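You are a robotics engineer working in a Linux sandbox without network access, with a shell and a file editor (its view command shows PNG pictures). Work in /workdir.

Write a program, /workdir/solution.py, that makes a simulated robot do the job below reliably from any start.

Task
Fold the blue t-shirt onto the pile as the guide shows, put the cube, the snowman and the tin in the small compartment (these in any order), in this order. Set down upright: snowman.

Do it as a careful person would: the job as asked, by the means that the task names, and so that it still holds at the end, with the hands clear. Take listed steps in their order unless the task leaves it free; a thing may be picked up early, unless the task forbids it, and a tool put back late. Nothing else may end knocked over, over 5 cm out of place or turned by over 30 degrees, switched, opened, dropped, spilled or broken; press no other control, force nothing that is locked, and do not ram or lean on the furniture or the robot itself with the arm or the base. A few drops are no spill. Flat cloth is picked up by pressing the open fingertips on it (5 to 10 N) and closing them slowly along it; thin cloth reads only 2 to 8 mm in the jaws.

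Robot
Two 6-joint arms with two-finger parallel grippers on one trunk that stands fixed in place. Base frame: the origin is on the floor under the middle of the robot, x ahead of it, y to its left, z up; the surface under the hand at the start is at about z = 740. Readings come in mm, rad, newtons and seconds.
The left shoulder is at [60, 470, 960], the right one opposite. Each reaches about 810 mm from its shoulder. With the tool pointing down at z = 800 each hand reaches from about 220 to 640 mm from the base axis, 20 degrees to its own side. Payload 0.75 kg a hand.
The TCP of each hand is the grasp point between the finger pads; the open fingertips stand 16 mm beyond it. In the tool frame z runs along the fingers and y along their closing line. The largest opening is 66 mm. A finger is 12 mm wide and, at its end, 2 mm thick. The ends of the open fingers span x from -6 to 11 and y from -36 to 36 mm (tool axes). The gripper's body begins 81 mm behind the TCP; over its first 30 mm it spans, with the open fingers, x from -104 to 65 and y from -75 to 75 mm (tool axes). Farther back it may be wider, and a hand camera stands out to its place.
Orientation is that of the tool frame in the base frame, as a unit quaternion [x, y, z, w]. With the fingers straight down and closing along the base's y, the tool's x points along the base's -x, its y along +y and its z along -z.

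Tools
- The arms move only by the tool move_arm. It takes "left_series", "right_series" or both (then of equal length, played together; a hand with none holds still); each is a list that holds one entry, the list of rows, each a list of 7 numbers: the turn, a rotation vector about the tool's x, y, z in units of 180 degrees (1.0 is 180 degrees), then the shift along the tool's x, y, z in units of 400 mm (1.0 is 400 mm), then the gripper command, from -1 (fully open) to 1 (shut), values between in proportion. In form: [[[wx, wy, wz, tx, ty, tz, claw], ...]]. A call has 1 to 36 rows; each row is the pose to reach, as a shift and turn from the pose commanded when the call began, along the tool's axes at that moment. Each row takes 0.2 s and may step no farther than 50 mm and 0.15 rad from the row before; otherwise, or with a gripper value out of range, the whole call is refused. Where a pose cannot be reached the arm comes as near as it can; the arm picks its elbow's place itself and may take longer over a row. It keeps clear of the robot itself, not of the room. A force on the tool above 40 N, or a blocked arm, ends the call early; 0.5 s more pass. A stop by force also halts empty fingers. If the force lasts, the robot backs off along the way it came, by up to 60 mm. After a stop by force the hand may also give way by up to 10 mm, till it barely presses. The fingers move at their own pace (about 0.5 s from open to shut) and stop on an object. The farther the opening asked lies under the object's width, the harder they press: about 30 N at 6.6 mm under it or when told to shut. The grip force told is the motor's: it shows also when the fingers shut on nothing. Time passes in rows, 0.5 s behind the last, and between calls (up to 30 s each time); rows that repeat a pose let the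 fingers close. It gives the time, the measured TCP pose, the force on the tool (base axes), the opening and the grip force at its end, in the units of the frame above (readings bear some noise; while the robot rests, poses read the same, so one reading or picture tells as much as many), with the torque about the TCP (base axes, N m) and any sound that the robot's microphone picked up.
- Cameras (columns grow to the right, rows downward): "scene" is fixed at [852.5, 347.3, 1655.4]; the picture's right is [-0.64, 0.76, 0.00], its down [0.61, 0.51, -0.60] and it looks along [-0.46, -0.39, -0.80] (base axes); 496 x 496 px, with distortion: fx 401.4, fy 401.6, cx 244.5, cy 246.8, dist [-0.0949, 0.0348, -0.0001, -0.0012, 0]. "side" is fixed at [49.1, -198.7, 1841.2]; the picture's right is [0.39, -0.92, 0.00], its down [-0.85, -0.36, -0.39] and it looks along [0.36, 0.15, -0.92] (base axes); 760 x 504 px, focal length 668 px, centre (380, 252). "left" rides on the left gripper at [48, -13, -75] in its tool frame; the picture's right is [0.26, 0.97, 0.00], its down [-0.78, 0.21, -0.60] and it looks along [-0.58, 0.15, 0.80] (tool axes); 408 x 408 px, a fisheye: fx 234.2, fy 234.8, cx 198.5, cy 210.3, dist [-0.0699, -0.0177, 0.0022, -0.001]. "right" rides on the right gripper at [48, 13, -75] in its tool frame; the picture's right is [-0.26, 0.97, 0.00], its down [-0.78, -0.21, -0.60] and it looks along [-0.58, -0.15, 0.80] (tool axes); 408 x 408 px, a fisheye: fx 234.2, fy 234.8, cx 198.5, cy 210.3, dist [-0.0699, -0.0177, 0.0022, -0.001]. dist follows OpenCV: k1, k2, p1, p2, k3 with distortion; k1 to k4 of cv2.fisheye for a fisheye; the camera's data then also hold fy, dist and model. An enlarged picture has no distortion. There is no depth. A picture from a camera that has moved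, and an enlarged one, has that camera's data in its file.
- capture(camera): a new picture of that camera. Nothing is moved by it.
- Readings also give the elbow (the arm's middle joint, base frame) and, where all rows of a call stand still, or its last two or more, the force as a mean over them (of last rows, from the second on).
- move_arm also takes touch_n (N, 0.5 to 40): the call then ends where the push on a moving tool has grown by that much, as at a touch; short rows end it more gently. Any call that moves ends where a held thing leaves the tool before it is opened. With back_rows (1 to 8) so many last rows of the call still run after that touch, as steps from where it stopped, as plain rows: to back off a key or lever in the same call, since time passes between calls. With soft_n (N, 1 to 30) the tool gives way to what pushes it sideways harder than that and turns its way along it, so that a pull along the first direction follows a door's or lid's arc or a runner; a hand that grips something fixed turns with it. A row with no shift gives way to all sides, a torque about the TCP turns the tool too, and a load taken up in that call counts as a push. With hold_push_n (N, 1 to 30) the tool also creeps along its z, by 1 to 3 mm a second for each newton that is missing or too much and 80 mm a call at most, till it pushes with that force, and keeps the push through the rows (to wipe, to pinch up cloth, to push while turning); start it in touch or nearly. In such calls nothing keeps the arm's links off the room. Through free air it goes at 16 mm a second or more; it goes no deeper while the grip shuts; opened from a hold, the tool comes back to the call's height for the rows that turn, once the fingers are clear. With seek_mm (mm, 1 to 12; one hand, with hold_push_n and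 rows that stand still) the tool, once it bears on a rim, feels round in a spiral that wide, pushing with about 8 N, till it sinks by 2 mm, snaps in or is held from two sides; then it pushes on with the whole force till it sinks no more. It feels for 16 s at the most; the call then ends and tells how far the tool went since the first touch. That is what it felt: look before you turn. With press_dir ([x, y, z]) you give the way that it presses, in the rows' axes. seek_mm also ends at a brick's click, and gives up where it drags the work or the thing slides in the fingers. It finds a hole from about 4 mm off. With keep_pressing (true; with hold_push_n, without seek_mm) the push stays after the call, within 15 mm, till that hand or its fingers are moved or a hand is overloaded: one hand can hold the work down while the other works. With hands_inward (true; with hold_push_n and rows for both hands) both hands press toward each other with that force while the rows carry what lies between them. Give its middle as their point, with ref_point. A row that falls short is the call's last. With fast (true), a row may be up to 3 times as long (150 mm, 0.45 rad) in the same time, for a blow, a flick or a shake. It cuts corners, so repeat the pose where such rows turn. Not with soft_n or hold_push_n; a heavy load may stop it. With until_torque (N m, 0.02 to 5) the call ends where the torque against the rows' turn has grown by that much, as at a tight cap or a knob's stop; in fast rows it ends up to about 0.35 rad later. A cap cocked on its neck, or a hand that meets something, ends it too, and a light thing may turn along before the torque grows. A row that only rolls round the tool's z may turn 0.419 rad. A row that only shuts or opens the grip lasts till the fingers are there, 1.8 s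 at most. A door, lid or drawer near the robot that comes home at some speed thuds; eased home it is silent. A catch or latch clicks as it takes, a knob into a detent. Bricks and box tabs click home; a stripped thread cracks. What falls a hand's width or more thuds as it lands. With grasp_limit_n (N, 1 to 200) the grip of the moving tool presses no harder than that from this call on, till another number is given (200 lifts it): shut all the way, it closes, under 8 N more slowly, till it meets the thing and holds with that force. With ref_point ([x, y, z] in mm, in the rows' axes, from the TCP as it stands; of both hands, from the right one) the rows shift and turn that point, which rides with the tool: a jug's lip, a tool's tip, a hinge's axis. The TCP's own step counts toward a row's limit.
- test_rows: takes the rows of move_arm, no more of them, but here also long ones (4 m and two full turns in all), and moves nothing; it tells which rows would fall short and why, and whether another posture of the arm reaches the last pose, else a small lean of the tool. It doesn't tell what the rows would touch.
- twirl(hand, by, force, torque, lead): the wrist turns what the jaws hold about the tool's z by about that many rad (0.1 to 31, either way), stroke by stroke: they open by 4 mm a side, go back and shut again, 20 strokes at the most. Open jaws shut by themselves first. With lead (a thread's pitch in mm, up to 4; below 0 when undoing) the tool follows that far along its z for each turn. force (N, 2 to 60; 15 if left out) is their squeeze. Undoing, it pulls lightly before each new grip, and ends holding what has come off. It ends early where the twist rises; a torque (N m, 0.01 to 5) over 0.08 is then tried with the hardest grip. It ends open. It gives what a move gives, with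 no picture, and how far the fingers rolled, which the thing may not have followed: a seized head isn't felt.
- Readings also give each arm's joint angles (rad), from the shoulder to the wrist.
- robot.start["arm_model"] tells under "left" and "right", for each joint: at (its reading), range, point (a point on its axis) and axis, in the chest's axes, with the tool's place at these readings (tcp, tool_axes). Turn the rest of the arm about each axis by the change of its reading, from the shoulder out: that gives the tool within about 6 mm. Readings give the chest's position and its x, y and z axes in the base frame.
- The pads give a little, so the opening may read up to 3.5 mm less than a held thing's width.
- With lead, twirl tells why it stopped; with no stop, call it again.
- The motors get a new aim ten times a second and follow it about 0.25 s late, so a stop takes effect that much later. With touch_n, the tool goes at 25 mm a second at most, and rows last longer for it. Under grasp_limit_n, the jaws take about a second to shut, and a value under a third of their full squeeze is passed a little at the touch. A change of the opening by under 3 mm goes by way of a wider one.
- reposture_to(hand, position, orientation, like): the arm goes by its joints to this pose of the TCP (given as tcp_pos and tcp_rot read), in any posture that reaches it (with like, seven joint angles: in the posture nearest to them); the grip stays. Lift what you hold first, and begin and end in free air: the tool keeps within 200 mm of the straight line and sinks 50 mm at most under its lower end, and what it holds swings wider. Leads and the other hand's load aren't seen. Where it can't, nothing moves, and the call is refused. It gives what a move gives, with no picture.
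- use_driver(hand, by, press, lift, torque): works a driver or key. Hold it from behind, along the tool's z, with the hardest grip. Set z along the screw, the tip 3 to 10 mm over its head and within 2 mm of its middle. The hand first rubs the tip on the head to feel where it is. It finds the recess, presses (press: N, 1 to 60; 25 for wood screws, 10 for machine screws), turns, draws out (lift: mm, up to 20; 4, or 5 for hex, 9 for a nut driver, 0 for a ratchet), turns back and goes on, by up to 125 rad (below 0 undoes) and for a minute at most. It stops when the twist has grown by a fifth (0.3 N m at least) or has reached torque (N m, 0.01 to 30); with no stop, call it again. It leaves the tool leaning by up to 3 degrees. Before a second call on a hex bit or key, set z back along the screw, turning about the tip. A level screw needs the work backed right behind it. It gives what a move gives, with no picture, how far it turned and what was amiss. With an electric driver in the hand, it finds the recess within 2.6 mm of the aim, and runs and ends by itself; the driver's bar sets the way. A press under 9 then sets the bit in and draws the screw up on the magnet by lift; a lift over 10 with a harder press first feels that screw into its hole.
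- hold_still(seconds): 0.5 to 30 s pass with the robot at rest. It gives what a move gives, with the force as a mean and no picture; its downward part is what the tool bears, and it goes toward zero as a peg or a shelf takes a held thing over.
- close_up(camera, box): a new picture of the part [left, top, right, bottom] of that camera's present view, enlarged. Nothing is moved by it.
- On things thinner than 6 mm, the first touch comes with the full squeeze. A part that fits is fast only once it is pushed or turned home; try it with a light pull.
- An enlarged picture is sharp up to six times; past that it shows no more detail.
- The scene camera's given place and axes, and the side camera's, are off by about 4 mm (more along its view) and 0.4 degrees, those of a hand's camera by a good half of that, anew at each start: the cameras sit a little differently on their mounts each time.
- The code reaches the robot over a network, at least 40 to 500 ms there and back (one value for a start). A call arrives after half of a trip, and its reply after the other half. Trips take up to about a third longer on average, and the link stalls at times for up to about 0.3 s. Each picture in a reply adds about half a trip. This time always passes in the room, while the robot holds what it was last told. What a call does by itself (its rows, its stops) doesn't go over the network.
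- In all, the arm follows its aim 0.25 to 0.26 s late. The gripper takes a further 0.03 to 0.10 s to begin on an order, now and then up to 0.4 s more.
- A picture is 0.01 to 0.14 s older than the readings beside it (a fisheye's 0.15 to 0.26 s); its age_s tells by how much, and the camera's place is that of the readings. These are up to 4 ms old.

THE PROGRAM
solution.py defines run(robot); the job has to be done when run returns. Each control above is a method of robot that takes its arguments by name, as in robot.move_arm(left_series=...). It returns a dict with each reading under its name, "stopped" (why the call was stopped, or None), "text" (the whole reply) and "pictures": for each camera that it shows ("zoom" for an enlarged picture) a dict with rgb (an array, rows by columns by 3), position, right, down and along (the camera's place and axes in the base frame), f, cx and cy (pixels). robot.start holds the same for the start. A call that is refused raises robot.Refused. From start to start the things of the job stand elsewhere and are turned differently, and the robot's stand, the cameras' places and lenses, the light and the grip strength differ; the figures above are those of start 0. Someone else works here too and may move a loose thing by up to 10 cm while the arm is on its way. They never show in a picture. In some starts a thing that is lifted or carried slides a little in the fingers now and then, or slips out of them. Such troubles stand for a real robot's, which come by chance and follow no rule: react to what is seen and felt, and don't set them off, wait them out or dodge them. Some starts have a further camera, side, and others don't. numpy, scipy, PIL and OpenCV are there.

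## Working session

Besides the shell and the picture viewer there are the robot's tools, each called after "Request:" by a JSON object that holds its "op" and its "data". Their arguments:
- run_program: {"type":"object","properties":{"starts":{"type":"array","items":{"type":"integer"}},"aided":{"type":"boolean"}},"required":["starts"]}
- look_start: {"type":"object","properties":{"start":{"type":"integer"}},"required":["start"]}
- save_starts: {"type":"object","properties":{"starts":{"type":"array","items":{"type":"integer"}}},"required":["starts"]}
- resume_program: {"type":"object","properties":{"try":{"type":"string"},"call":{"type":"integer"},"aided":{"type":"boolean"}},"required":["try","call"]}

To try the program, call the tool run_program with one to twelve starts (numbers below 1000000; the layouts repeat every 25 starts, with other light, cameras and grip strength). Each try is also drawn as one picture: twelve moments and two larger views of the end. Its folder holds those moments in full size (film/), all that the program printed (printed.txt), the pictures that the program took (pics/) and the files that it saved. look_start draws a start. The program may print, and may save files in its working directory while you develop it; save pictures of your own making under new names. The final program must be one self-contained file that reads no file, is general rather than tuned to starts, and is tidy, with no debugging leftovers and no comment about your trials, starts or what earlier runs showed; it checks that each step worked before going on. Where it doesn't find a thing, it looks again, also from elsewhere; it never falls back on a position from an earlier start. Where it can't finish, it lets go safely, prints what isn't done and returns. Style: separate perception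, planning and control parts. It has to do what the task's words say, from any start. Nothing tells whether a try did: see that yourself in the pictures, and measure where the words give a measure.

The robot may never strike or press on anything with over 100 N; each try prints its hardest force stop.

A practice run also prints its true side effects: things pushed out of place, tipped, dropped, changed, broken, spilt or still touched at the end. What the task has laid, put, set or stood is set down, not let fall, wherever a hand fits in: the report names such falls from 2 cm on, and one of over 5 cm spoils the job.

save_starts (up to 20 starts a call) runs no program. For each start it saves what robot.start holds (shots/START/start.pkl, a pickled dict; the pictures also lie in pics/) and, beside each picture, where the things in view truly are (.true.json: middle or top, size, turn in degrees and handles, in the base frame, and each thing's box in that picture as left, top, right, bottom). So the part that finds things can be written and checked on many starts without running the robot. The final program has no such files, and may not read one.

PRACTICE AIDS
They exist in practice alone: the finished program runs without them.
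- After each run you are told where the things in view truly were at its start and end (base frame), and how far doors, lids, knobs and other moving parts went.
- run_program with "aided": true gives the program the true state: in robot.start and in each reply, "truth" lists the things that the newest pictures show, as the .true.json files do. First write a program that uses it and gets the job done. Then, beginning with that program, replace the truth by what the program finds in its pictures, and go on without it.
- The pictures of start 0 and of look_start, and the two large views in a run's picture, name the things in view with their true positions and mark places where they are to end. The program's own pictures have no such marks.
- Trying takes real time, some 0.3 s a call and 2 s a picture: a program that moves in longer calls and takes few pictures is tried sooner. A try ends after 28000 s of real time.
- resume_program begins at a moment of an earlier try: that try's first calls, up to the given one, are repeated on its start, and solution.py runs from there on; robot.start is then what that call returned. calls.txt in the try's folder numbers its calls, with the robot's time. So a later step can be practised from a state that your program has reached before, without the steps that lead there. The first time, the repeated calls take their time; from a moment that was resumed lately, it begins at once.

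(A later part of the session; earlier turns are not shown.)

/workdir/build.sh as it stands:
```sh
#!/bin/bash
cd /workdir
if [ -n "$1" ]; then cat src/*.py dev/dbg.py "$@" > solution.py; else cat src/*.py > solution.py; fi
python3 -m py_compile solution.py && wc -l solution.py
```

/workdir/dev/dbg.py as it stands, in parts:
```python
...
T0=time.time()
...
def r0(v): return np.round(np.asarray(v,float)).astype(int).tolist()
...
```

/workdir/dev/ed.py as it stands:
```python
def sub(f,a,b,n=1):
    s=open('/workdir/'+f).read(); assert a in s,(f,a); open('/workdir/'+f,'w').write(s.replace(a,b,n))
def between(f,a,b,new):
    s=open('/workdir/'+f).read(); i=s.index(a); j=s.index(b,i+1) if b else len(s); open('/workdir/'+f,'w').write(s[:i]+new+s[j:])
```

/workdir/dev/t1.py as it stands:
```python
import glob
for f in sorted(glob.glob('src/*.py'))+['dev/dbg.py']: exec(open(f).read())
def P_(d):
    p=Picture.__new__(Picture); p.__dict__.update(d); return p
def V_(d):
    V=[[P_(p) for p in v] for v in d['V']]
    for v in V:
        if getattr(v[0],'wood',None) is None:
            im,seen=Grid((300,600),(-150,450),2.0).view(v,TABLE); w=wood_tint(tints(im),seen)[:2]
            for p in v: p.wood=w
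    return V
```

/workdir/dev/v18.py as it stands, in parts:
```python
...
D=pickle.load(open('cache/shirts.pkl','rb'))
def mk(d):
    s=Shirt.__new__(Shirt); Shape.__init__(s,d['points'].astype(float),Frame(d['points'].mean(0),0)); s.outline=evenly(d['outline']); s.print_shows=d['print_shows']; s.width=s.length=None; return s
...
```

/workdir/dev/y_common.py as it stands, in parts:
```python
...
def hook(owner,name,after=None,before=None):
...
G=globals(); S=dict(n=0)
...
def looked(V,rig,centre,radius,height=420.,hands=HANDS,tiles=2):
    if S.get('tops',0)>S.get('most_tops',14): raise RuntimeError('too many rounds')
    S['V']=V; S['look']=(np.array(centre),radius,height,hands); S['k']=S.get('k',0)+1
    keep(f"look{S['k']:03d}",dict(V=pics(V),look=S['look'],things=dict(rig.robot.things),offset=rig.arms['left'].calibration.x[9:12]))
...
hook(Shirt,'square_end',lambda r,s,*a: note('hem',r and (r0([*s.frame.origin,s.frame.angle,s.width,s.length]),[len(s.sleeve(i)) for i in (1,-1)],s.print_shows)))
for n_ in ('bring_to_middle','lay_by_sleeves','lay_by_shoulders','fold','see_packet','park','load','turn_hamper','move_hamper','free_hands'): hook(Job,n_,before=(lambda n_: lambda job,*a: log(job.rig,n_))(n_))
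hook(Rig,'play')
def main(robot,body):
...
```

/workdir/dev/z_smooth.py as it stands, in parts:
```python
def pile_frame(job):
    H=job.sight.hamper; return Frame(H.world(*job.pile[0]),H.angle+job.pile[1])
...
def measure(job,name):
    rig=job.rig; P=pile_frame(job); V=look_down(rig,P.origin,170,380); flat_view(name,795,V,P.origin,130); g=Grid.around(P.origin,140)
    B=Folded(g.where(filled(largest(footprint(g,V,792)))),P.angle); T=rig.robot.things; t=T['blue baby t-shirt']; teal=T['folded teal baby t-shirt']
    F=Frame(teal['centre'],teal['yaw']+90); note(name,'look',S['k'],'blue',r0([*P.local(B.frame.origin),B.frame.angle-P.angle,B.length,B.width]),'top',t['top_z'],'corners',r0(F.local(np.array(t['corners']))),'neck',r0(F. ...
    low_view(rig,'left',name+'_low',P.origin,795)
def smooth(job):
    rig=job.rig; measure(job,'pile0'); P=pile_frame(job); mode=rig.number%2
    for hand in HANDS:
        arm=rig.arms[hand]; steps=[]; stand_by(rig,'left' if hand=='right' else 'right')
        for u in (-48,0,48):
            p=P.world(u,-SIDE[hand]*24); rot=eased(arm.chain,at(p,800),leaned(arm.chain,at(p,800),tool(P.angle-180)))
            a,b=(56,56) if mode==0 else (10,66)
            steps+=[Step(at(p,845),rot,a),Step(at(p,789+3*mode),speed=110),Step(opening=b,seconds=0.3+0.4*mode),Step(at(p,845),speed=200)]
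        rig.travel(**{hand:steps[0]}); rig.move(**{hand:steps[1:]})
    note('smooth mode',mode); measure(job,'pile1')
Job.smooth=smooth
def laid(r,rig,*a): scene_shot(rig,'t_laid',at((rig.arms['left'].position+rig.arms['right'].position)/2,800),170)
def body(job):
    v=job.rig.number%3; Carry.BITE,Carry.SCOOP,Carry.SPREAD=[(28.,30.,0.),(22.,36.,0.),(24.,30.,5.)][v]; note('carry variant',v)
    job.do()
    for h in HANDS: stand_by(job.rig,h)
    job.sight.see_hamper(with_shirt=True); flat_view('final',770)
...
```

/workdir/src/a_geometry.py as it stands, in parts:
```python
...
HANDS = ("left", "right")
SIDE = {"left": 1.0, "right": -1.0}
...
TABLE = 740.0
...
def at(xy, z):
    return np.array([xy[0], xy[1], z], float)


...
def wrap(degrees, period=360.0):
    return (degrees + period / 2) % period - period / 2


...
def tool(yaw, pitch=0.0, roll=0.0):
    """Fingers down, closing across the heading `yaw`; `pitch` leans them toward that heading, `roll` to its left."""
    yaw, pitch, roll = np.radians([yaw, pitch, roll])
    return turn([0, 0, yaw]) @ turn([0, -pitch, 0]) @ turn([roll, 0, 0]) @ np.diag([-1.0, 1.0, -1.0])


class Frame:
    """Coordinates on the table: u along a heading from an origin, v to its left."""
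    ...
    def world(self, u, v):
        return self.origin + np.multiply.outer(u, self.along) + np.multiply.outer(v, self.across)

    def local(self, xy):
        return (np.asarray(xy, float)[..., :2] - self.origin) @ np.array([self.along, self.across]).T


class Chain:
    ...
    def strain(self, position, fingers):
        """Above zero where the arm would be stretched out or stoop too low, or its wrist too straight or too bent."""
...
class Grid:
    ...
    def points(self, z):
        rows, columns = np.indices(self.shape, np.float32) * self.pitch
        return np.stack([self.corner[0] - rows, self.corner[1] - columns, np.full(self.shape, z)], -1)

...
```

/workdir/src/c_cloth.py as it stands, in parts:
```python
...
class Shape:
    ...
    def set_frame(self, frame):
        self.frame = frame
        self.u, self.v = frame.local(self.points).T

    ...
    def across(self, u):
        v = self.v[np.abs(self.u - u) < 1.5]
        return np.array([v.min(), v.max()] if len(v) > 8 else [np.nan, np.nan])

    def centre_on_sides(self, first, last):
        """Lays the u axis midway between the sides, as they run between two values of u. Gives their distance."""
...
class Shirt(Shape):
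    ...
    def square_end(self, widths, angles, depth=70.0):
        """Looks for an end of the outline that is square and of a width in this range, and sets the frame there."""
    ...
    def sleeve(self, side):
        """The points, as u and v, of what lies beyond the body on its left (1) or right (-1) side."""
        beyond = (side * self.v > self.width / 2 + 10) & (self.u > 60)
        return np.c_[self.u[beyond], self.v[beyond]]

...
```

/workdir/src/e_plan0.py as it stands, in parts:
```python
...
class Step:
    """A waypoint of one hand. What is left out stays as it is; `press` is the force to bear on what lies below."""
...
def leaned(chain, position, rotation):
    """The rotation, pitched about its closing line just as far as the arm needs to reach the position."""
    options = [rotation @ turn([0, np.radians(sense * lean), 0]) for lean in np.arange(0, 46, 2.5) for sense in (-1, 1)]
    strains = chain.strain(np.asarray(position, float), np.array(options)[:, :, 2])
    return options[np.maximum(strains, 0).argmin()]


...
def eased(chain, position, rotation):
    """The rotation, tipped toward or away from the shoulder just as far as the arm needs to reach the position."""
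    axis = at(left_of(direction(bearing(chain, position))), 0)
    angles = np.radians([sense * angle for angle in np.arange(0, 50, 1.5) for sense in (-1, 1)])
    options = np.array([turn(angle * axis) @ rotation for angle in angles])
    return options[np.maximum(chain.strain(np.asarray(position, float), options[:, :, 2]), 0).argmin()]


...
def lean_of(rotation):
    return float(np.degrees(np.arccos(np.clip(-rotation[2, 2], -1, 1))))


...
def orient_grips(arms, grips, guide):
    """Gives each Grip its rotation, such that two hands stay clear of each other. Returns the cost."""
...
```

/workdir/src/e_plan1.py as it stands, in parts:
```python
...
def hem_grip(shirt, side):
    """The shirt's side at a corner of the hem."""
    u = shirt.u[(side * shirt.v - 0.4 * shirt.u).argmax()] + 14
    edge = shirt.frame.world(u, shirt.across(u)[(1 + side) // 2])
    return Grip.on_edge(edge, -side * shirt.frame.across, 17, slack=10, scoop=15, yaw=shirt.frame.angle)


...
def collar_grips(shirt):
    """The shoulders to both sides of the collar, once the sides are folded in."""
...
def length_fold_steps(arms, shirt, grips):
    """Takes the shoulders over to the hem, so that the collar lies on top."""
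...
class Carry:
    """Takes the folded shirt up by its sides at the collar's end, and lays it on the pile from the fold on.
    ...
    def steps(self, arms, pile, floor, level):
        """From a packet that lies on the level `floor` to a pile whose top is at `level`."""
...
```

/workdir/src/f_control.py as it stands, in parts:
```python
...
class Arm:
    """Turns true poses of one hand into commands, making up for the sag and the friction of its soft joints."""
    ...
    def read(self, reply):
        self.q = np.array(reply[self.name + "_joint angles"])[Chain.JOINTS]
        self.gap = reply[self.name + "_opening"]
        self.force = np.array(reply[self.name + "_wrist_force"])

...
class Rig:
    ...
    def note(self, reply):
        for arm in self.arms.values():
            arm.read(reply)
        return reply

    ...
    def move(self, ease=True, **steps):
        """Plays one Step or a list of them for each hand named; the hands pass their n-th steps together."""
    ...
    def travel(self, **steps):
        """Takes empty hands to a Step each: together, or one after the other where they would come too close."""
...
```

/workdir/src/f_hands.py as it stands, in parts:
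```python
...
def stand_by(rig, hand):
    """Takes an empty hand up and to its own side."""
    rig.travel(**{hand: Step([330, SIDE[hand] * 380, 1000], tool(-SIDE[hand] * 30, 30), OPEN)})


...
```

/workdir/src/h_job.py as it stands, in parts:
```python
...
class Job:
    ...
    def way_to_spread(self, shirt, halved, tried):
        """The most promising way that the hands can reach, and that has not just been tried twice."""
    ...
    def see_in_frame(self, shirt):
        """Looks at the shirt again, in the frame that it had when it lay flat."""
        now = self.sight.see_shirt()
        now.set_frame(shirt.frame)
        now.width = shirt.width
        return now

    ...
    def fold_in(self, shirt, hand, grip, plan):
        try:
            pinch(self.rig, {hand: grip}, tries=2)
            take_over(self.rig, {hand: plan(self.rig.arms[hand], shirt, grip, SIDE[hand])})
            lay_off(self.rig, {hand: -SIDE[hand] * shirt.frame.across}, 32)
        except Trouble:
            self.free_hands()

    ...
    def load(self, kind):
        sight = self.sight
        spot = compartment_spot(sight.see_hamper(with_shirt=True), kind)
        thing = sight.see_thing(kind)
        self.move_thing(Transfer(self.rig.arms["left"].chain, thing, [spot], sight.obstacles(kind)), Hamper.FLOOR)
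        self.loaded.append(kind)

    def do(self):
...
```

```bash
cd /workdir; cat src/d_things.py
```

```text
# ======================================================================================================================
# Perception: the hamper and its pile
# ======================================================================================================================

def pile_place(pictures, grid, with_shirt):
    """Roughly where the pile's top is."""
    top = footprint(grid, [pictures], Hamper.PILE_TOP, 1)
    if with_shirt:
        top |= footprint(grid, [pictures], Hamper.PILE_TOP, 0)
    top = filled(largest(grow(top, -4 / grid.pitch)))
    if top.sum() * grid.pitch ** 2 < 6000:
        raise Trouble("the pile is not in sight")
    return grid.where(top).mean(0)


class Hamper(Frame):
    """The hamper as seen from above. Its frame runs from its middle toward the small compartment."""

    LENGTH, WIDTH, FLOOR, RIM, PILE_TOP = 320.0, 220.0, TABLE + 4, TABLE + 24, TABLE + 44
    DIVIDER, COMPARTMENT, PILE = 70.0, 114.0, -48.0

    def __init__(self, pictures, pile):
        grid, levels = Grid.around(pile, 260), []
        for z in (self.RIM, TABLE):
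            image, seen = grid.view(pictures, z)
            red, _, light = np.moveaxis(tints(image), -1, 0)
            hidden = ~seen | grow(grow(light < np.median(light[seen]) - 1.2, -3), 6)
            levels.append(np.where(hidden, np.nan, light - 2 * np.abs(red - pictures[0].wood[0])))
        rim, normals = self.rim(8.0)

        def contrast(pose, depth):
            """How much more the outside is like the table than the inside. A wall that shows ends on the table."""
            frame = Frame(pose[:2], pose[2])
            shows = ((frame.local(pictures[0].position) - rim) * normals).sum(1) > 0
            points = frame.world(*(rim + np.multiply.outer([depth, -depth, -depth - 4], normals)).transpose(2, 0, 1))
            outside, *inside = np.where(shows, *[grid.value(level, points) for level in levels[::-1]])
            return np.nan_to_num(np.clip(outside - np.mean(inside, 0), -0.15, 0.35)).mean()

        poses = [(*Frame(pile, angle).world(u - self.PILE, v), angle)
                 for angle in range(0, 360, 3) for u in (-16, -8, 0, 8, 16) for v in (-16, -8, 0, 8, 16)]
        best = np.array(max(poses, key=lambda pose: contrast(pose, 7.0)))
        for step, depth in ((2.0, 4.0), (1.0, 2.0), (0.4, 1.5)):
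            poses = best + (np.array(list(np.ndindex(7, 7, 7))) - 3) * (step, step, step / 3)
            best = max(poses, key=lambda pose: contrast(pose, depth))
        self.contrast = contrast(best, 2.0)
        if self.contrast < 0.1:
            raise Trouble("the hamper's rim is not in sight")
        super().__init__(best[:2], best[2])

    @classmethod
    def rim(cls, pitch):
        """Points along the rim, as u and v, and the way out at each."""
        half, points, normals = np.array([cls.LENGTH, cls.WIDTH]) / 2, [], []
        for normal in np.array([(1, 0), (0, 1), (-1, 0), (0, -1)]):
            reach = np.abs(left_of(normal)) @ half
            for along in np.arange(-reach, reach, pitch):
                points.append(normal * half + along * left_of(normal))
                normals.append(normal)
        return np.array(points), np.array(normals)


class Folded(Shape):
    """A folded garment's outline. Its frame runs from the middle of its bounds toward the collar."""

    def __init__(self, points, angle):
        super().__init__(points, Frame(points.mean(0), angle))
        self.centre_on_sides(self.u.min() + 25, self.u.max() - 45)
        low, high = np.percentile(self.u, [0.3, 99.9])
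        self.set_frame(Frame(self.frame.world((low + high) / 2, 0), self.frame.angle))
        self.length, self.width = high - low, float(np.ptp(np.percentile(self.v, [0.5, 99.5])))


def pile_on(hamper, pictures):
    grid = Grid.around(hamper.world(Hamper.PILE, 0), 140)
    return Folded(grid.where(filled(largest(footprint(grid, [pictures], Hamper.PILE_TOP - 8, 1)))), hamper.angle)


# ======================================================================================================================
# Perception: the table's edge, the guide and the small things
# ======================================================================================================================

def table_edge(pictures):
    """The x of the table's near edge: where, toward the robot, the light first falls off across a whole row."""
    grid, drops = Grid((165, 400), (-200, 200)), []
    for picture in pictures:
        image, seen = grid.view([picture], TABLE)
        light = np.log(image[..., 0] + 5.0)
        drops.append(np.where(seen[:-5] & seen[5:], light[:-5] - light[5:], np.nan))
    drops = np.hstack(drops)
    shares = (drops > 0.25).sum(1) / np.maximum((~np.isnan(drops)).sum(1), 100)
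    return grid.corner[0] - (shares > min(0.6, 0.9 * shares.max())).argmax() - 4


def paint_marks(picture, distance):
    """Channels for fine blue print, blue spots smaller than a garment, and what is paler or yellower than the table."""
    tint, scale = tints(picture.rgb, 0.7), picture.focal[0] / distance
    red, yellow = np.moveaxis(tint[..., :2] - picture.wood, -1, 0)
    light = tint[..., 2] - np.percentile(tint[..., 2], 70)
    blue = np.clip((0.55 * yellow - red - 0.04) / 0.22, 0, 1) * (light > -2.2)
    pale = np.clip((-yellow - 0.04) / 0.14, 0, 1) * np.clip(3 * (light + 1.0), 0, 1) * (1 - blue)
    warm = np.clip((yellow - 0.02) / 0.06, 0, 1) * (light > -1.2)
    deep = np.clip((-red - 0.19) / 0.12, 0, 1) * (light > -2.2)
    solid = grow(grow(deep > 0.6, -6 * scale), 6 * scale)
    _, labels, stats, _ = cv2.connectedComponentsWithStats(solid.astype(np.uint8))
    large = stats[:, cv2.CC_STAT_AREA] > 1900 * scale ** 2
    large[np.r_[labels[0], labels[-1], labels[:, 0], labels[:, -1]]] = True
    cloth = grow(solid & large[labels], 8 * scale)
    solid = grow(solid, 4 * scale)
    marks = np.dstack([blue * ~solid, deep * solid, pale * (1 - deep), warm]) * ~cloth[..., None]
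    return marks.astype(np.float32)


class Guide(Frame):
    """The folding guide, a board that leans back. Its frame runs from the middle of its foot to the back."""

    WIDTH, HEIGHT, SLOPE = 420.0, 265.0, 0.5

    def __init__(self, pictures):
        grid = Grid((480, 900), (-450, 420), 2.0)
        white = np.zeros(grid.shape, bool)
        for picture in pictures:
            marks, seen = picture.sample(grid.points(TABLE + 2), paint_marks(picture, 600))
            white |= seen & (marks[..., 2] > 0.6)
        white = largest(grow(white, -2))
        if white.sum() < 1500:
            raise Trouble("the folding guide is not in sight")
        hull = cv2.convexHull(grid.where(grow(white, 2)).astype(np.float32))[:, 0]
        sides = [(a, b) for a, b in zip(hull, np.roll(hull, -1, 0)) if abs(wrap(heading(b - a) + 90)) < 35]
        a, b = max(sides, key=lambda side: norm(side[1] - side[0]))
        super().__init__(a, heading(b - a) + 90)
        u, v = self.local(hull).T
        self.origin = self.world(0, v[u < 10].max() - self.WIDTH / 2)

    def room(self, centres, radii):
        """How far these balls stay off the board."""
        u, v = np.moveaxis(self.local(centres), -1, 0)
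        height = centres[..., 2] - TABLE
        before = (self.SLOPE * height - u) / np.hypot(1, self.SLOPE)
        return (np.max([before, np.abs(v) - self.WIDTH / 2, height - self.HEIGHT], 0) - radii).min(-1)


def rings(centre, radii, axes=np.eye(3)[:2], square=False, lace=0.0, spot=0.0, pale=0.0, warm=0.0):
    """Sample points on circles or squares, as rows of: the point, the way its face looks, and a weight for each mark."""
    count = 24 if square else 14
    angles = np.radians((np.arange(count * len(radii)) + 0.5) * 360 * (1 + (not square) * 0.382 / count) / count)
    ways = np.c_[np.cos(angles), np.sin(angles)]
    ways /= np.abs(ways).max(1, keepdims=True) if square else 1
    points = np.repeat(radii, count)[:, None] * ways @ axes + centre
    weights = np.array([lace, spot, pale, warm]) / len(points)
    return np.c_[points, np.tile([*np.cross(*axes), *weights], (len(points), 1))]


def cube_face(normal, along):
    axes, centre = np.array([along, np.cross(normal, along)], float), 18 * (UP + normal)
    return np.r_[rings(centre, [2.0, 6.0, 9.5, 12.0], axes, lace=1.5), rings(centre, [17.0], axes, True, lace=-1.5)]


def snowflake(centre):
    """Its six arms, and the gaps between them."""
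    return np.array([[*(centre + radius * at(direction(angle), 0)), *UP, -0.02 if angle % 60 else 0.02, 0, 0, 0]
                     for angle in range(0, 360, 30) for radius in (8.0, 10.5, 13.0)])


class Kind:
    """A small thing: its width, its height, the height to hold it at, and the pattern that it shows from above."""

    def __init__(self, name, width, height, waist, least, pattern, square=False):
        self.name, self.width, self.height, self.waist = name, width, height, waist
        self.least, self.pattern, self.square = least, np.vstack(pattern), square


SNOWMAN = Kind("snowman", 40.0, 62.0, 21.0, 0.7,
               [rings(54 * UP, [3.0, 7.0, 10.5], spot=0.8), rings(54 * UP, [16.0, 21.0], spot=-1.2),
                rings(19 * UP, [12.0, 17.0], spot=0.4, pale=0.4), rings(19 * UP, [25.0], pale=-0.3)])
TIN = Kind("tin", 50.0, 24.0, 20.0, 0.55, [rings(24 * UP, [6.0, 13.0, 18.0, 22.0], lace=0.7, spot=-1.0, pale=1.0),
                                           rings(24 * UP, [27.0, 31.0], spot=-1.5, pale=-1.0)])
CUBE = Kind("cube", 36.0, 36.0, 23.0, 0.45,
            [cube_face(UP, (1, 0, 0)), *[cube_face(at(direction(a), 0), UP) for a in range(0, 360, 90)],
             snowflake(36 * UP), rings(36 * UP, [8.0, 20.0], spot=-1.5, pale=-0.8), rings(10 * UP, [42.0], lace=-1.0),
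             rings(36 * UP, [14.5, 16.5], square=True, warm=0.5), rings(36 * UP, [19.5, 21.5], square=True, warm=-0.5)],
            square=True)
KINDS = (TIN, CUBE, SNOWMAN)


class Thing:
    """A small thing at that of the given places where a picture shows it best, standing on the level `floor`."""

    def __init__(self, kind, picture, places, floor=TABLE):
        self.kind, self.floor, self.picture = kind, floor, picture
        self.marks = paint_marks(picture, norm(at(places.mean(0), floor + 30) - picture.position))
        self.xy, self.angle, self.score = self.best_fit(kind.pattern[kind.pattern[:, 5] > 0.5], places, [0.0])
        for pitch, turns in ((1.5, np.arange(0, 180, 7.5)), (0.5, np.arange(-6, 7, 2.0))):
            places = self.xy + pitch * (np.array(list(np.ndindex(9, 9))) - 4)
            self.xy, self.angle, self.score = self.best_fit(kind.pattern, places,
                                                            self.angle + turns if kind.square else [0.0])
        self.found = self.score > kind.least

    def best_fit(self, pattern, places, angles):
        fits = []
        for angle in angles:
            spin = turn(np.radians(angle) * UP).T
            bases = np.c_[places, np.full(len(places), self.floor)]
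            marks, seen = self.picture.sample(bases[:, None] + pattern[:, :3] @ spin, self.marks)
            facing = np.clip(unit(self.picture.position - bases) @ (pattern[:, 3:6] @ spin).T, 0, 1)
            facing[:, pattern[:, 5] > 0.5] = 1
            scores = ((marks * pattern[:, 6:]).sum(-1) * facing).sum(1) - 2 * (~seen).mean(1)
            fits.append((places[scores.argmax()], angle, scores.max()))
        return max(fits, key=lambda fit: fit[2])

    @property
    def waist(self):
        return at(self.xy, self.floor + self.kind.waist)
```

```bash
cd /workdir; cat > dev/dry19.py <<'E'
exec(open('dev/v18.py').read().split("if __name__")[0])
start=pickle.load(open('cache/start101.pkl','rb'))
arms={h:Arm(h,start) for h in HANDS}
class Gd:
    def room(s,c,r): return 100.0
import collections; cnt=collections.Counter()
class J(Job):
    def __init__(s): s.rig=type('R',(),dict(arms=arms,guide=Gd()))()
j=J(); t=time.time()
for key,d in list(D.items()):
    if key[0]!='018': continue
    s=mk(d)
    hem = len(s.points) > SPREAD_AREA and s.square_end((222, 278), range(0,360,2))
    sleeves = min(len(s.sleeve(side)) for side in (1, -1)) if hem else 0
    flat = hem and s.length > 322 and sleeves > 3000
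    if flat and abs(wrap(s.frame.angle))<15 and not s.print_shows: cnt['flat']+=1; continue
    halved = sleeves > 700 and abs(wrap(s.frame.angle)) > 140
    if np.ptp(s.points[:,1])<260 and key[2]!='top0': continue
    n,_,g=j.way_to_spread(s,halved,[]); cnt[n]+=1
    print(key,len(s.points),n)
print(cnt,time.time()-t)
E
python3 dev/dry19.py 2>&1 | tail -90
```

```text
('018', '100', 'top0') 25723 one corner
('018', '100', 'top2') 62321 folded shoulders
('018', '100', 'top4') 70358 sleeves
('018', '101', 'top0') 26144 one corner
('018', '101', 'top2') 61574 folded shoulders
('018', '101', 'top4') 71131 sleeves
('018', '102', 'top0') 25511 one corner
('018', '102', 'top2') 69964 folded shoulders
('018', '102', 'top3') 61100 folded shoulders
('018', '102', 'top5') 74798 sleeves
('018', '102', 'top10') 57160 other side
('018', '102', 'top11') 57382 folded shoulders
('018', '102', 'top12') 92067 other side
('018', '102', 'top13') 54607 sleeves
Traceback (most recent call last):
TypeError: Cannot cast array data from dtype('float64') to dtype('int64') according to the rule 'same_kind'

During handling of the above exception, another exception occurred:

Traceback (most recent call last):
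  File "/workdir/dev/dry19.py", line 19, in <module>
    n,_,g=j.way_to_spread(s,halved,[]); cnt[n]+=1
          ~~~~~~~~~~~~~~~^^^^^^^^^^^^^
  File "<string>", line 129, in way_to_spread
  File "<string>", line 66, in open_shoulder_grips
  File "<string>", line 157, in shoulder_length
TypeError: Cannot cast array data from dtype('float64') to dtype('int64') according to the rule 'same_kind'
```

```bash
cd /workdir; grep -n "^SIDE\|^HANDS\|^OTHER\|^TABLE\|^OPEN\|CLOTH_GAP\b.*=\|PINCH_PRESS" src/a_geometry.py; sed -i 's/^SIDE = .*/SIDE = {"left": 1, "right": -1}/' src/a_geometry.py; sed -n 1,40p src/a_geometry.py; python3 dev/dry19.py 2>&1 | tail -70
```

```text
13:HANDS = ("left", "right")
14:SIDE = {"left": 1.0, "right": -1.0}
15:OTHER = {"left": "right", "right": "left"}
16:TABLE = 740.0
18:OPEN = 66.0
19:CLOTH_GAP = 0.25
20:PINCH_PRESS = 7.0
"""Folds the blue t-shirt onto the pile, then puts the cube, the snowman and the tin in the small compartment.

Lengths are in mm and positions in the base frame. A hand's pose is that of the point between its fingertips.
"""
import copy
import re

import cv2
import numpy as np
from scipy.optimize import least_squares
from scipy.spatial.transform import Rotation

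HANDS = ("left", "right")
SIDE = {"left": 1, "right": -1}
OTHER = {"left": "right", "right": "left"}
TABLE = 740.0
TIP = 16.0
OPEN = 66.0
CLOTH_GAP = 0.25
PINCH_PRESS = 7.0
UP = np.array([0.0, 0.0, 1.0])


class Trouble(Exception):
    """A step that could not be done."""


# ======================================================================================================================
# Geometry
# ======================================================================================================================

def unit(v):
    v = np.asarray(v, float)
    return v / (np.linalg.norm(v, axis=-1, keepdims=True) + 1e-12)


def norm(v):
    return float(np.linalg.norm(v))


('018', '102', 'top0') 25511 one corner
('018', '102', 'top2') 69964 folded shoulders
('018', '102', 'top3') 61100 folded shoulders
('018', '102', 'top5') 74798 sleeves
('018', '102', 'top10') 57160 other side
('018', '102', 'top11') 57382 folded shoulders
('018', '102', 'top12') 92067 other side
('018', '102', 'top13') 54607 sleeves
('018', '102', 'top14') 48220 shoulders
('018', '104', 'top0') 26446 one corner
('018', '104', 'top2') 61311 folded shoulders
('018', '104', 'top4') 72427 sleeves
('018', '104', 'top10') 53242 sleeves
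('018', '104', 'top11') 38495 one corner
('018', '104', 'top12') 62042 folded shoulders
('018', '104', 'top13') 55513 shoulders
('018', '104', 'top14') 56690 shoulders
('018', '107', 'top0') 27071 one corner
('018', '107', 'top2') 61800 folded shoulders
('018', '107', 'top4') 72880 sleeves
('018', '108', 'top0') 27445 one corner
('018', '108', 'top2') 61612 folded shoulders
('018', '108', 'top4') 69053 one corner
('018', '110', 'top0') 26183 one corner
('018', '110', 'top2') 40052 one corner
('018', '110', 'top3') 54860 sleeves
('018', '110', 'top4') 60918 shoulders
('018', '110', 'top5') 58032 folded shoulders
('018', '110', 'top7') 71227 sleeves
('018', '111', 'top0') 24822 one corner
('018', '111', 'top2') 61422 folded shoulders
('018', '111', 'top4') 73669 sleeves
('018', '111', 'top10') 58521 other side
('018', '111', 'top11') 59664 other side
('018', '111', 'top12') 58182 other side
('018', '112', 'top0') 25932 one corner
('018', '112', 'top2') 61761 folded shoulders
('018', '112', 'top4') 71025 sleeves
('018', '116', 'top0') 26305 one corner
('018', '116', 'top2') 35178 one corner
('018', '116', 'top3') 64387 folded shoulders
('018', '116', 'top4') 80500 shoulders
('018', '116', 'top5') 58424 shoulders
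('018', '116', 'top6') 58535 shoulders
('018', '116', 'top7') 53905 shoulders
('018', '116', 'top8') 54319 shoulders
('018', '116', 'top9') 62370 shoulders
('018', '116', 'top10') 62152 shoulders
('018', '116', 'top11') 62256 shoulders
('018', '116', 'top12') 62231 shoulders
('018', '118', 'top0') 24658 one corner
('018', '118', 'top2') 64862 folded shoulders
('018', '118', 'top3') 46575 one corner
('018', '118', 'top4') 58902 shoulders
('018', '118', 'top5') 57769 folded shoulders
('018', '118', 'top7') 68520 sleeves
('018', '118', 'top9') 52262 one corner
('018', '118', 'top10') 53031 one corner
('018', '118', 'top11') 47762 one corner
('018', '118', 'top12') 48421 other side
('018', '118', 'top13') 61474 shoulders
('018', '118', 'top14') 38336 one corner
('018', '123', 'top0') 25774 one corner
('018', '123', 'top2') 71036 folded shoulders
('018', '123', 'top3') 61815 folded shoulders
('018', '123', 'top5') 74800 sleeves
('018', '123', 'top12') 47375 one corner
('018', '123', 'top13') 36952 one corner
('018', '123', 'top14') 56775 other side
Counter({'one corner': 23, 'folded shoulders': 17, 'shoulders': 15, 'sleeves': 13, 'flat': 11, 'other side': 7}) 13.172074794769287
```

```bash
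cd /workdir; python3 dev/v18.py 018,015; python3 -c "
import cv2; print(cv2.imread('tmp/m.png').shape)"
```

```text
(1530, 1700, 3)
```

View /workdir/tmp/m.png

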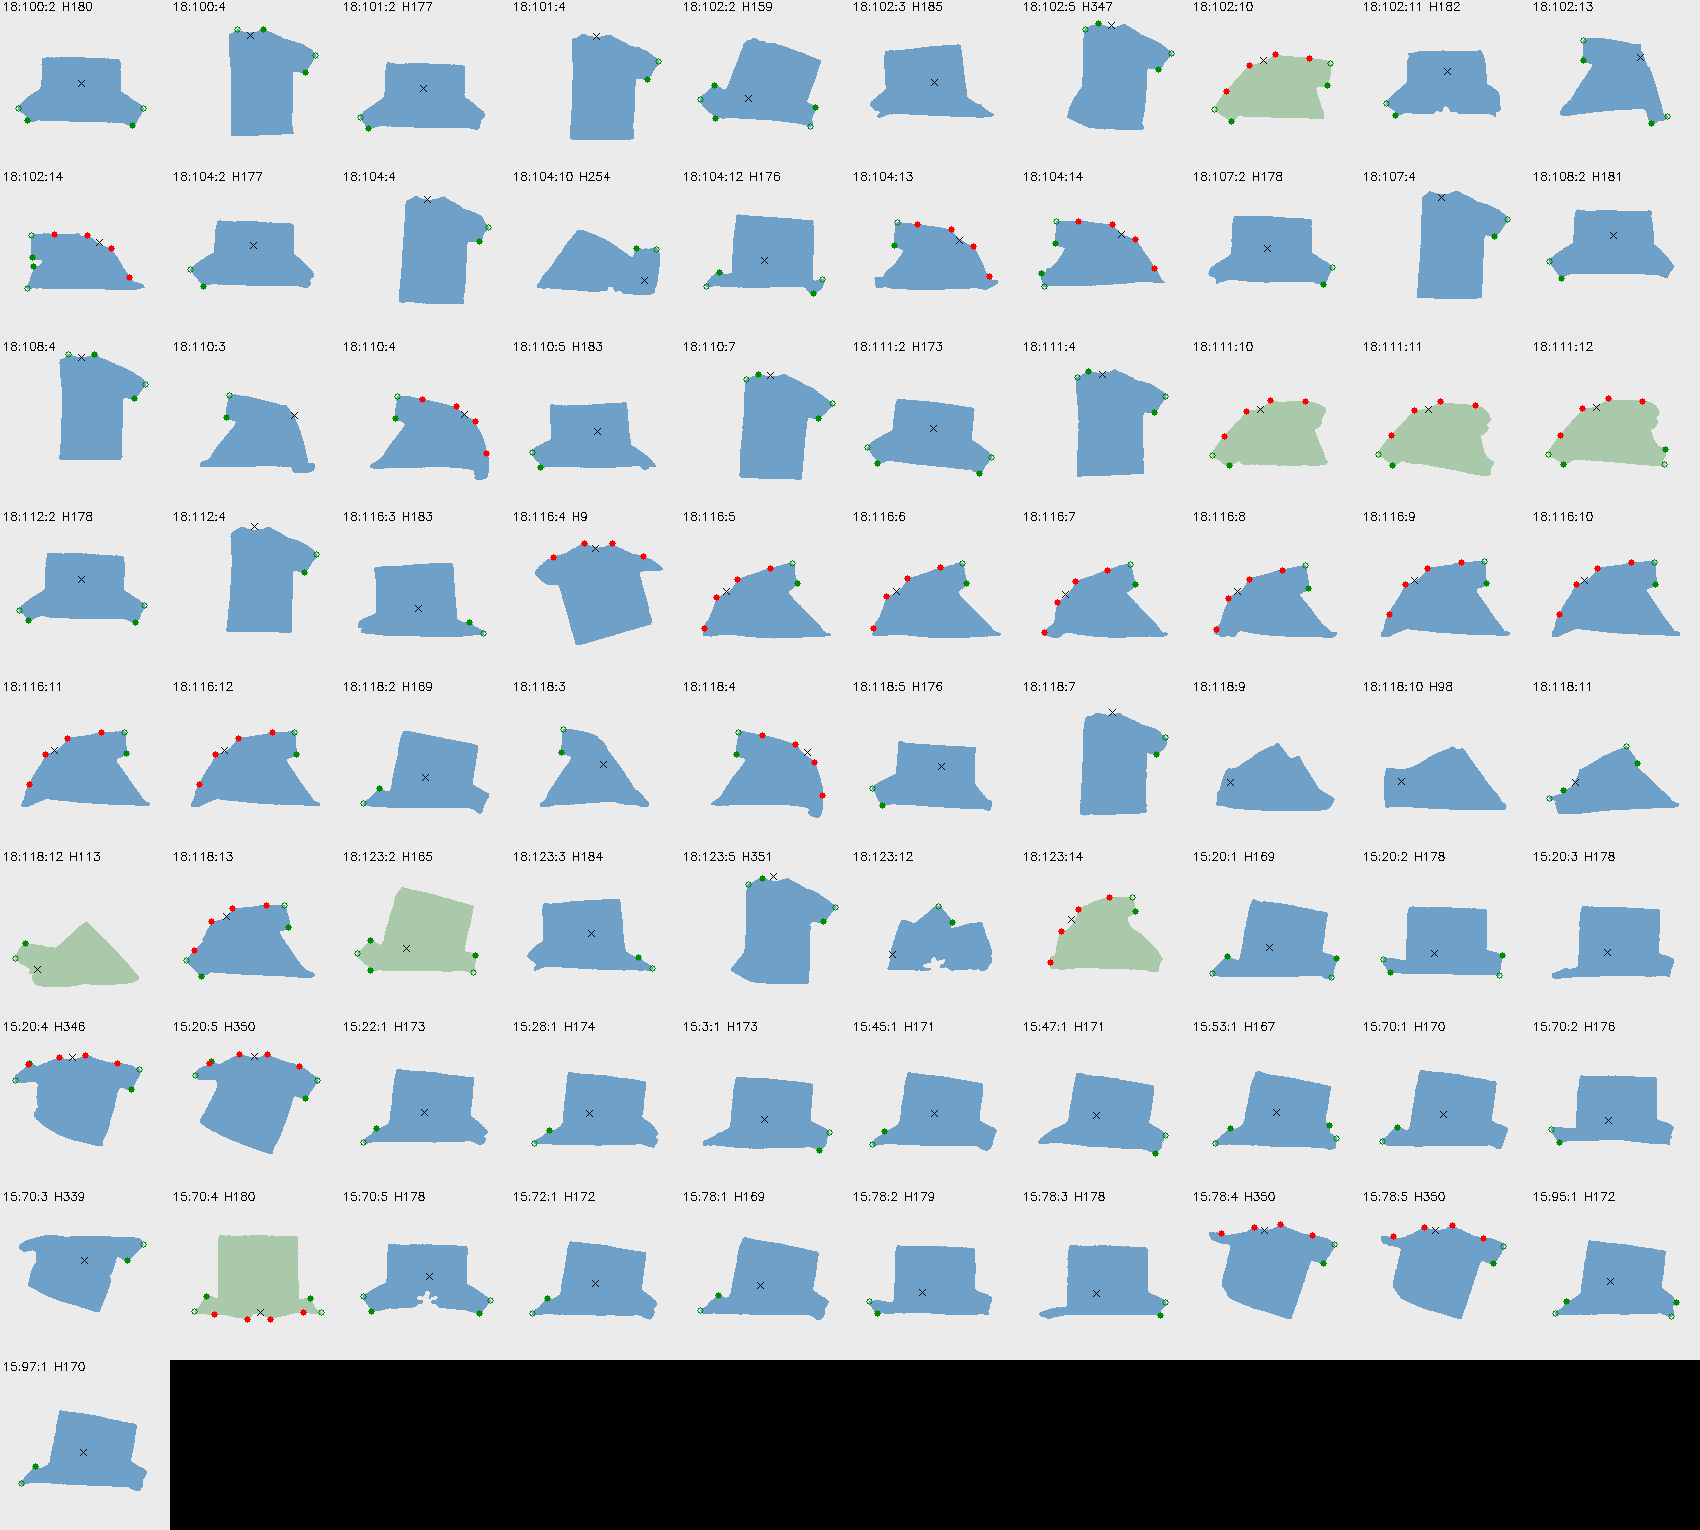

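```bash
cd /workdir; cat > dev/dry19b.py <<'E'
exec(open('dev/v18.py').read().split("if __name__")[0])
start=pickle.load(open('cache/start101.pkl','rb'))
arms={h:Arm(h,start) for h in HANDS}
class Gd:
    def room(s,c,r): return 100.0
def put(h,g): arms[h].position,arms[h].rotation=at(g.end,g.z),g.rotation
def worst(h,steps): return max(arms[h].chain.strain(s.position,s.rotation[:,2]) for s in steps)
keys=list(D)
for i,key in enumerate(keys):
    d=D[key]
    if key[0]!='018': continue
    s=mk(d)
    hem = len(s.points) > SPREAD_AREA and s.square_end((222, 278), range(0,360,2))
    sleeves = min(len(s.sleeve(side)) for side in (1, -1)) if hem else 0
    if not(hem and s.length > 322 and sleeves > 3000 and abs(wrap(s.frame.angle))<15): continue
    out=f"{key} o={r0(s.frame.origin)} "
    for h in HANDS:
        for gf,pf in ((cuff_grip,cuff_fold_steps),(hem_grip,hem_fold_steps)):
            g=gf(s,SIDE[h]); c=orient_grips(arms,{h:g},Gd()); put(h,g); st=pf(arms[h],s,g,SIDE[h]); out+=f" {h[0]}{gf.__name__[0]} c={c:.0f} st={worst(h,st):.0f} lean={lean_of(g.rotation):.0f}>{lean_of(st[-1].rotation):.0f}"
    print(out)
    try:
        n=mk(D[(key[0],key[1],'top%d'%(int(key[2][3:])+2))]); n.set_frame(s.frame); n.width=s.width
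        w=n.centre_on_sides(15,280); n.length=n.u.max(); G=collar_grips(n); c=orient_grips(arms,G,Gd())
        for h in HANDS: put(h,G[h])
        W=length_fold_steps(arms,n,G); print('   strip',round(w),'cost',round(c),[round(worst(h,W[h])) for h in HANDS],[r0(n.frame.local(G[h].end)) for h in HANDS])
        p=mk(D[(key[0],key[1],'top%d'%(int(key[2][3:])+3))]); p.set_frame(n.frame); p.centre_on_sides(p.u.min()+25,p.u.max()-45)
        C=Carry(p); c=orient_grips(arms,C.grips,Gd())
        for h in HANDS: put(h,C.grips[h])
        pile=Frame((max(372,s.frame.origin[0]+35)+48,p.points[:,1].min()-145),180)
        W=C.steps(arms,pile,TABLE,784); print('   carry reach',round(C.reach),'cost',round(c),[round(worst(h,W[h])) for h in HANDS],[r0(pile.local(W[h][-1].position)) for h in HANDS],r0(np.ptp(p.u)),r0(np.ptp(p.v)))
    except Exception as e: print('   ',repr(e))
E
python3 dev/dry19b.py 2>&1 | tail -50
```

```text
('018', '100', 'top3') o=[277, 6]  lc c=5 st=-1 lean=22>34 lh c=8 st=-17 lean=15>17 rc c=5 st=-0 lean=22>42 rh c=8 st=-10 lean=15>17
   strip 149 cost 38 [-12, -12] [[319, 60], [315, -58]]
   carry reach 132 cost 17 [-1, -8] [[52, -66], [52, 61]] 176 182
('018', '101', 'top3') o=[264, 5]  lc c=5 st=-0 lean=22>36 lh c=8 st=-19 lean=15>17 rc c=5 st=-2 lean=22>33 rh c=9 st=-14 lean=15>17
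   strip 154 cost 30 [-12, -13] [[313, 62], [310, -62]]
   carry reach 133 cost 18 [0, -2] [[53, -68], [53, 66]] 179 188
('018', '102', 'top4') o=[299, 4]  lc c=4 st=-0 lean=22>53 lh c=7 st=-11 lean=15>17 rc c=5 st=-1 lean=22>40 rh c=9 st=-5 lean=15>17
   strip 161 cost 173 [-5, -14] [[310, 62], [316, -62]]
   carry reach 132 cost 17 [-1, -3] [[52, -80], [52, 75]] 177 209
('018', '102', 'top12') o=[296, 6]  lc c=5 st=-0 lean=22>41 lh c=8 st=-11 lean=15>17 rc c=5 st=-1 lean=22>42 rh c=8 st=-5 lean=15>17
   strip 268 cost 105 [-22, -7] [[251, 62], [214, -1]]
    KeyError(('018', '102', 'top15'))
('018', '104', 'top3') o=[285, 3]  lc c=4 st=-0 lean=22>45 lh c=8 st=-13 lean=15>17 rc c=5 st=-1 lean=22>33 rh c=9 st=-9 lean=15>17
   strip 159 cost 42 [-7, -12] [[318, 62], [316, -62]]
   carry reach 140 cost 17 [0, -3] [[60, -71], [60, 71]] 179 195
('018', '107', 'top3') o=[299, 9]  lc c=4 st=-0 lean=22>44 lh c=8 st=-13 lean=15>17 rc c=5 st=-0 lean=22>49 rh c=8 st=-2 lean=15>17
   strip 153 cost 127 [-7, -4] [[325, 56], [322, -61]]
   carry reach 141 cost 17 [-1, -7] [[61, -71], [61, 67]] 180 191
('018', '108', 'top3') o=[329, 10]  lc c=4 st=-0 lean=22>53 lh c=7 st=-3 lean=15>17 rc c=5 st=-0 lean=22>53 rh c=8 st=-4 lean=15>13
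   strip 147 cost 649 [0, 0] [[319, 59], [313, -57]]
   carry reach 139 cost 16 [0, -13] [[59, -57], [59, 58]] 183 169
('018', '110', 'top6') o=[267, 8]  lc c=4 st=-1 lean=22>37 lh c=8 st=-21 lean=15>17 rc c=6 st=-0 lean=22>31 rh c=9 st=-13 lean=15>17
   strip 156 cost 33 [-12, -16] [[309, 60], [314, -62]]
   carry reach 132 cost 20 [0, -1] [[52, -63], [52, 64]] 181 181
('018', '111', 'top3') o=[277, 3]  lc c=5 st=-1 lean=22>31 lh c=8 st=-16 lean=15>17 rc c=5 st=-0 lean=22>41 rh c=8 st=-14 lean=15>17
   strip 160 cost 35 [-13, -11] [[310, 62], [314, -62]]
   carry reach 128 cost 17 [0, -6] [[48, -72], [48, 72]] 173 198
('018', '112', 'top3') o=[321, 8]  lc c=4 st=-0 lean=22>50 lh c=7 st=-6 lean=15>17 rc c=5 st=-0 lean=22>51 rh c=8 st=-3 lean=15>14
   strip 156 cost 292 [-5, -7] [[314, 61], [310, -62]]
   carry reach 136 cost 17 [0, -10] [[56, -73], [56, 67]] 177 193
('018', '118', 'top6') o=[281, -9]  lc c=5 st=-1 lean=22>37 lh c=9 st=-10 lean=15>17 rc c=5 st=-1 lean=22>28 rh c=8 st=-19 lean=15>17
   strip 174 cost 31 [-11, -14] [[299, 62], [294, -62]]
   carry reach 160 cost 14 [0, -11] [[80, -153], [80, 173]] 219 379
('018', '123', 'top4') o=[284, -11]  lc c=5 st=-0 lean=22>52 lh c=8 st=-4 lean=15>17 rc c=5 st=-0 lean=22>34 rh c=8 st=-17 lean=15>17
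   strip 158 cost 40 [-11, -12] [[306, 62], [314, -62]]
   carry reach 132 cost 19 [0, 0] [[52, -85], [52, 78]] 186 218
```

```bash
cd /workdir; cat > /tmp/e.py <<'E'
exec(open('/workdir/dev/ed.py').read())
sub('dev/y_common.py',"    if S.get('tops',0)>S.get('most_tops',14): raise RuntimeError('too many rounds')\n","    if S.get('tops',0)>S.get('most_tops',14) or time.time()-T0>S.get('cap',2500): raise RuntimeError('too many rounds')\n")
sub('dev/y_common.py',"('bring_to_middle','lay_by_sleeves',","('bring_to_middle','lay_by_corner','turn_over','lay_by_sleeves',")
sub('dev/y_common.py',"hook(Rig,'play')","hook(Job,'way_to_spread',lambda r,*a: note('way:',r[0]))\nhook(Job,'fold_in',before=lambda job,s,hand,g,plan: note('fold_in',hand,plan.__name__,'hem side',r0((SIDE[hand]*s.v[s.u<70]).max())))\nhook(Job,'see_packet',lambda p,job,f: note('packet',r0([np.ptp(p.u),np.ptp(p.v)])))\nhook(G,'collar_grips',lambda r,s: note('strip',[r0(np.diff(s.across(u)))[0] for u in (10,40,80,120,160,200,240,280)],r0(s.length)))\nhook(Rig,'play')")
between('dev/z_smooth.py','def smooth(job):','Job.smooth=smooth','''def smooth(job):
    rig=job.rig; measure(job,'pile0'); P=pile_frame(job)
    for hand in HANDS:
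        arm=rig.arms[hand]; steps=[]; stand_by(rig,'left' if hand=='right' else 'right')
        for u in (-48,0,48):
            p=P.world(u,-SIDE[hand]*24); rot=eased(arm.chain,at(p,800),leaned(arm.chain,at(p,800),tool(P.angle-180)))
            steps+=[Step(at(p,845),rot,56),Step(at(p,789),speed=110),Step(seconds=0.3),Step(at(p,845),speed=200)]
        rig.travel(**{hand:steps[0]}); rig.move(**{hand:steps[1:]})
    measure(job,'pile1')
''')
sub('dev/z_smooth.py',"    job.do()\n","""    if job.rig.number%2:
        plain=Job.fold_side
        def hem_first(job,shirt,hand):
            job.fold_in(shirt,hand,hem_grip(shirt,SIDE[hand]),hem_fold_steps); return plain(job,job.see_in_frame(shirt),hand)
        Job.fold_side=hem_first; note('hem first'); S['most_tops']=18
    job.do()
""")
E
python3 /tmp/e.py; ./build.sh dev/y_common.py dev/z_smooth.py
```

```text
2354 solution.py
```

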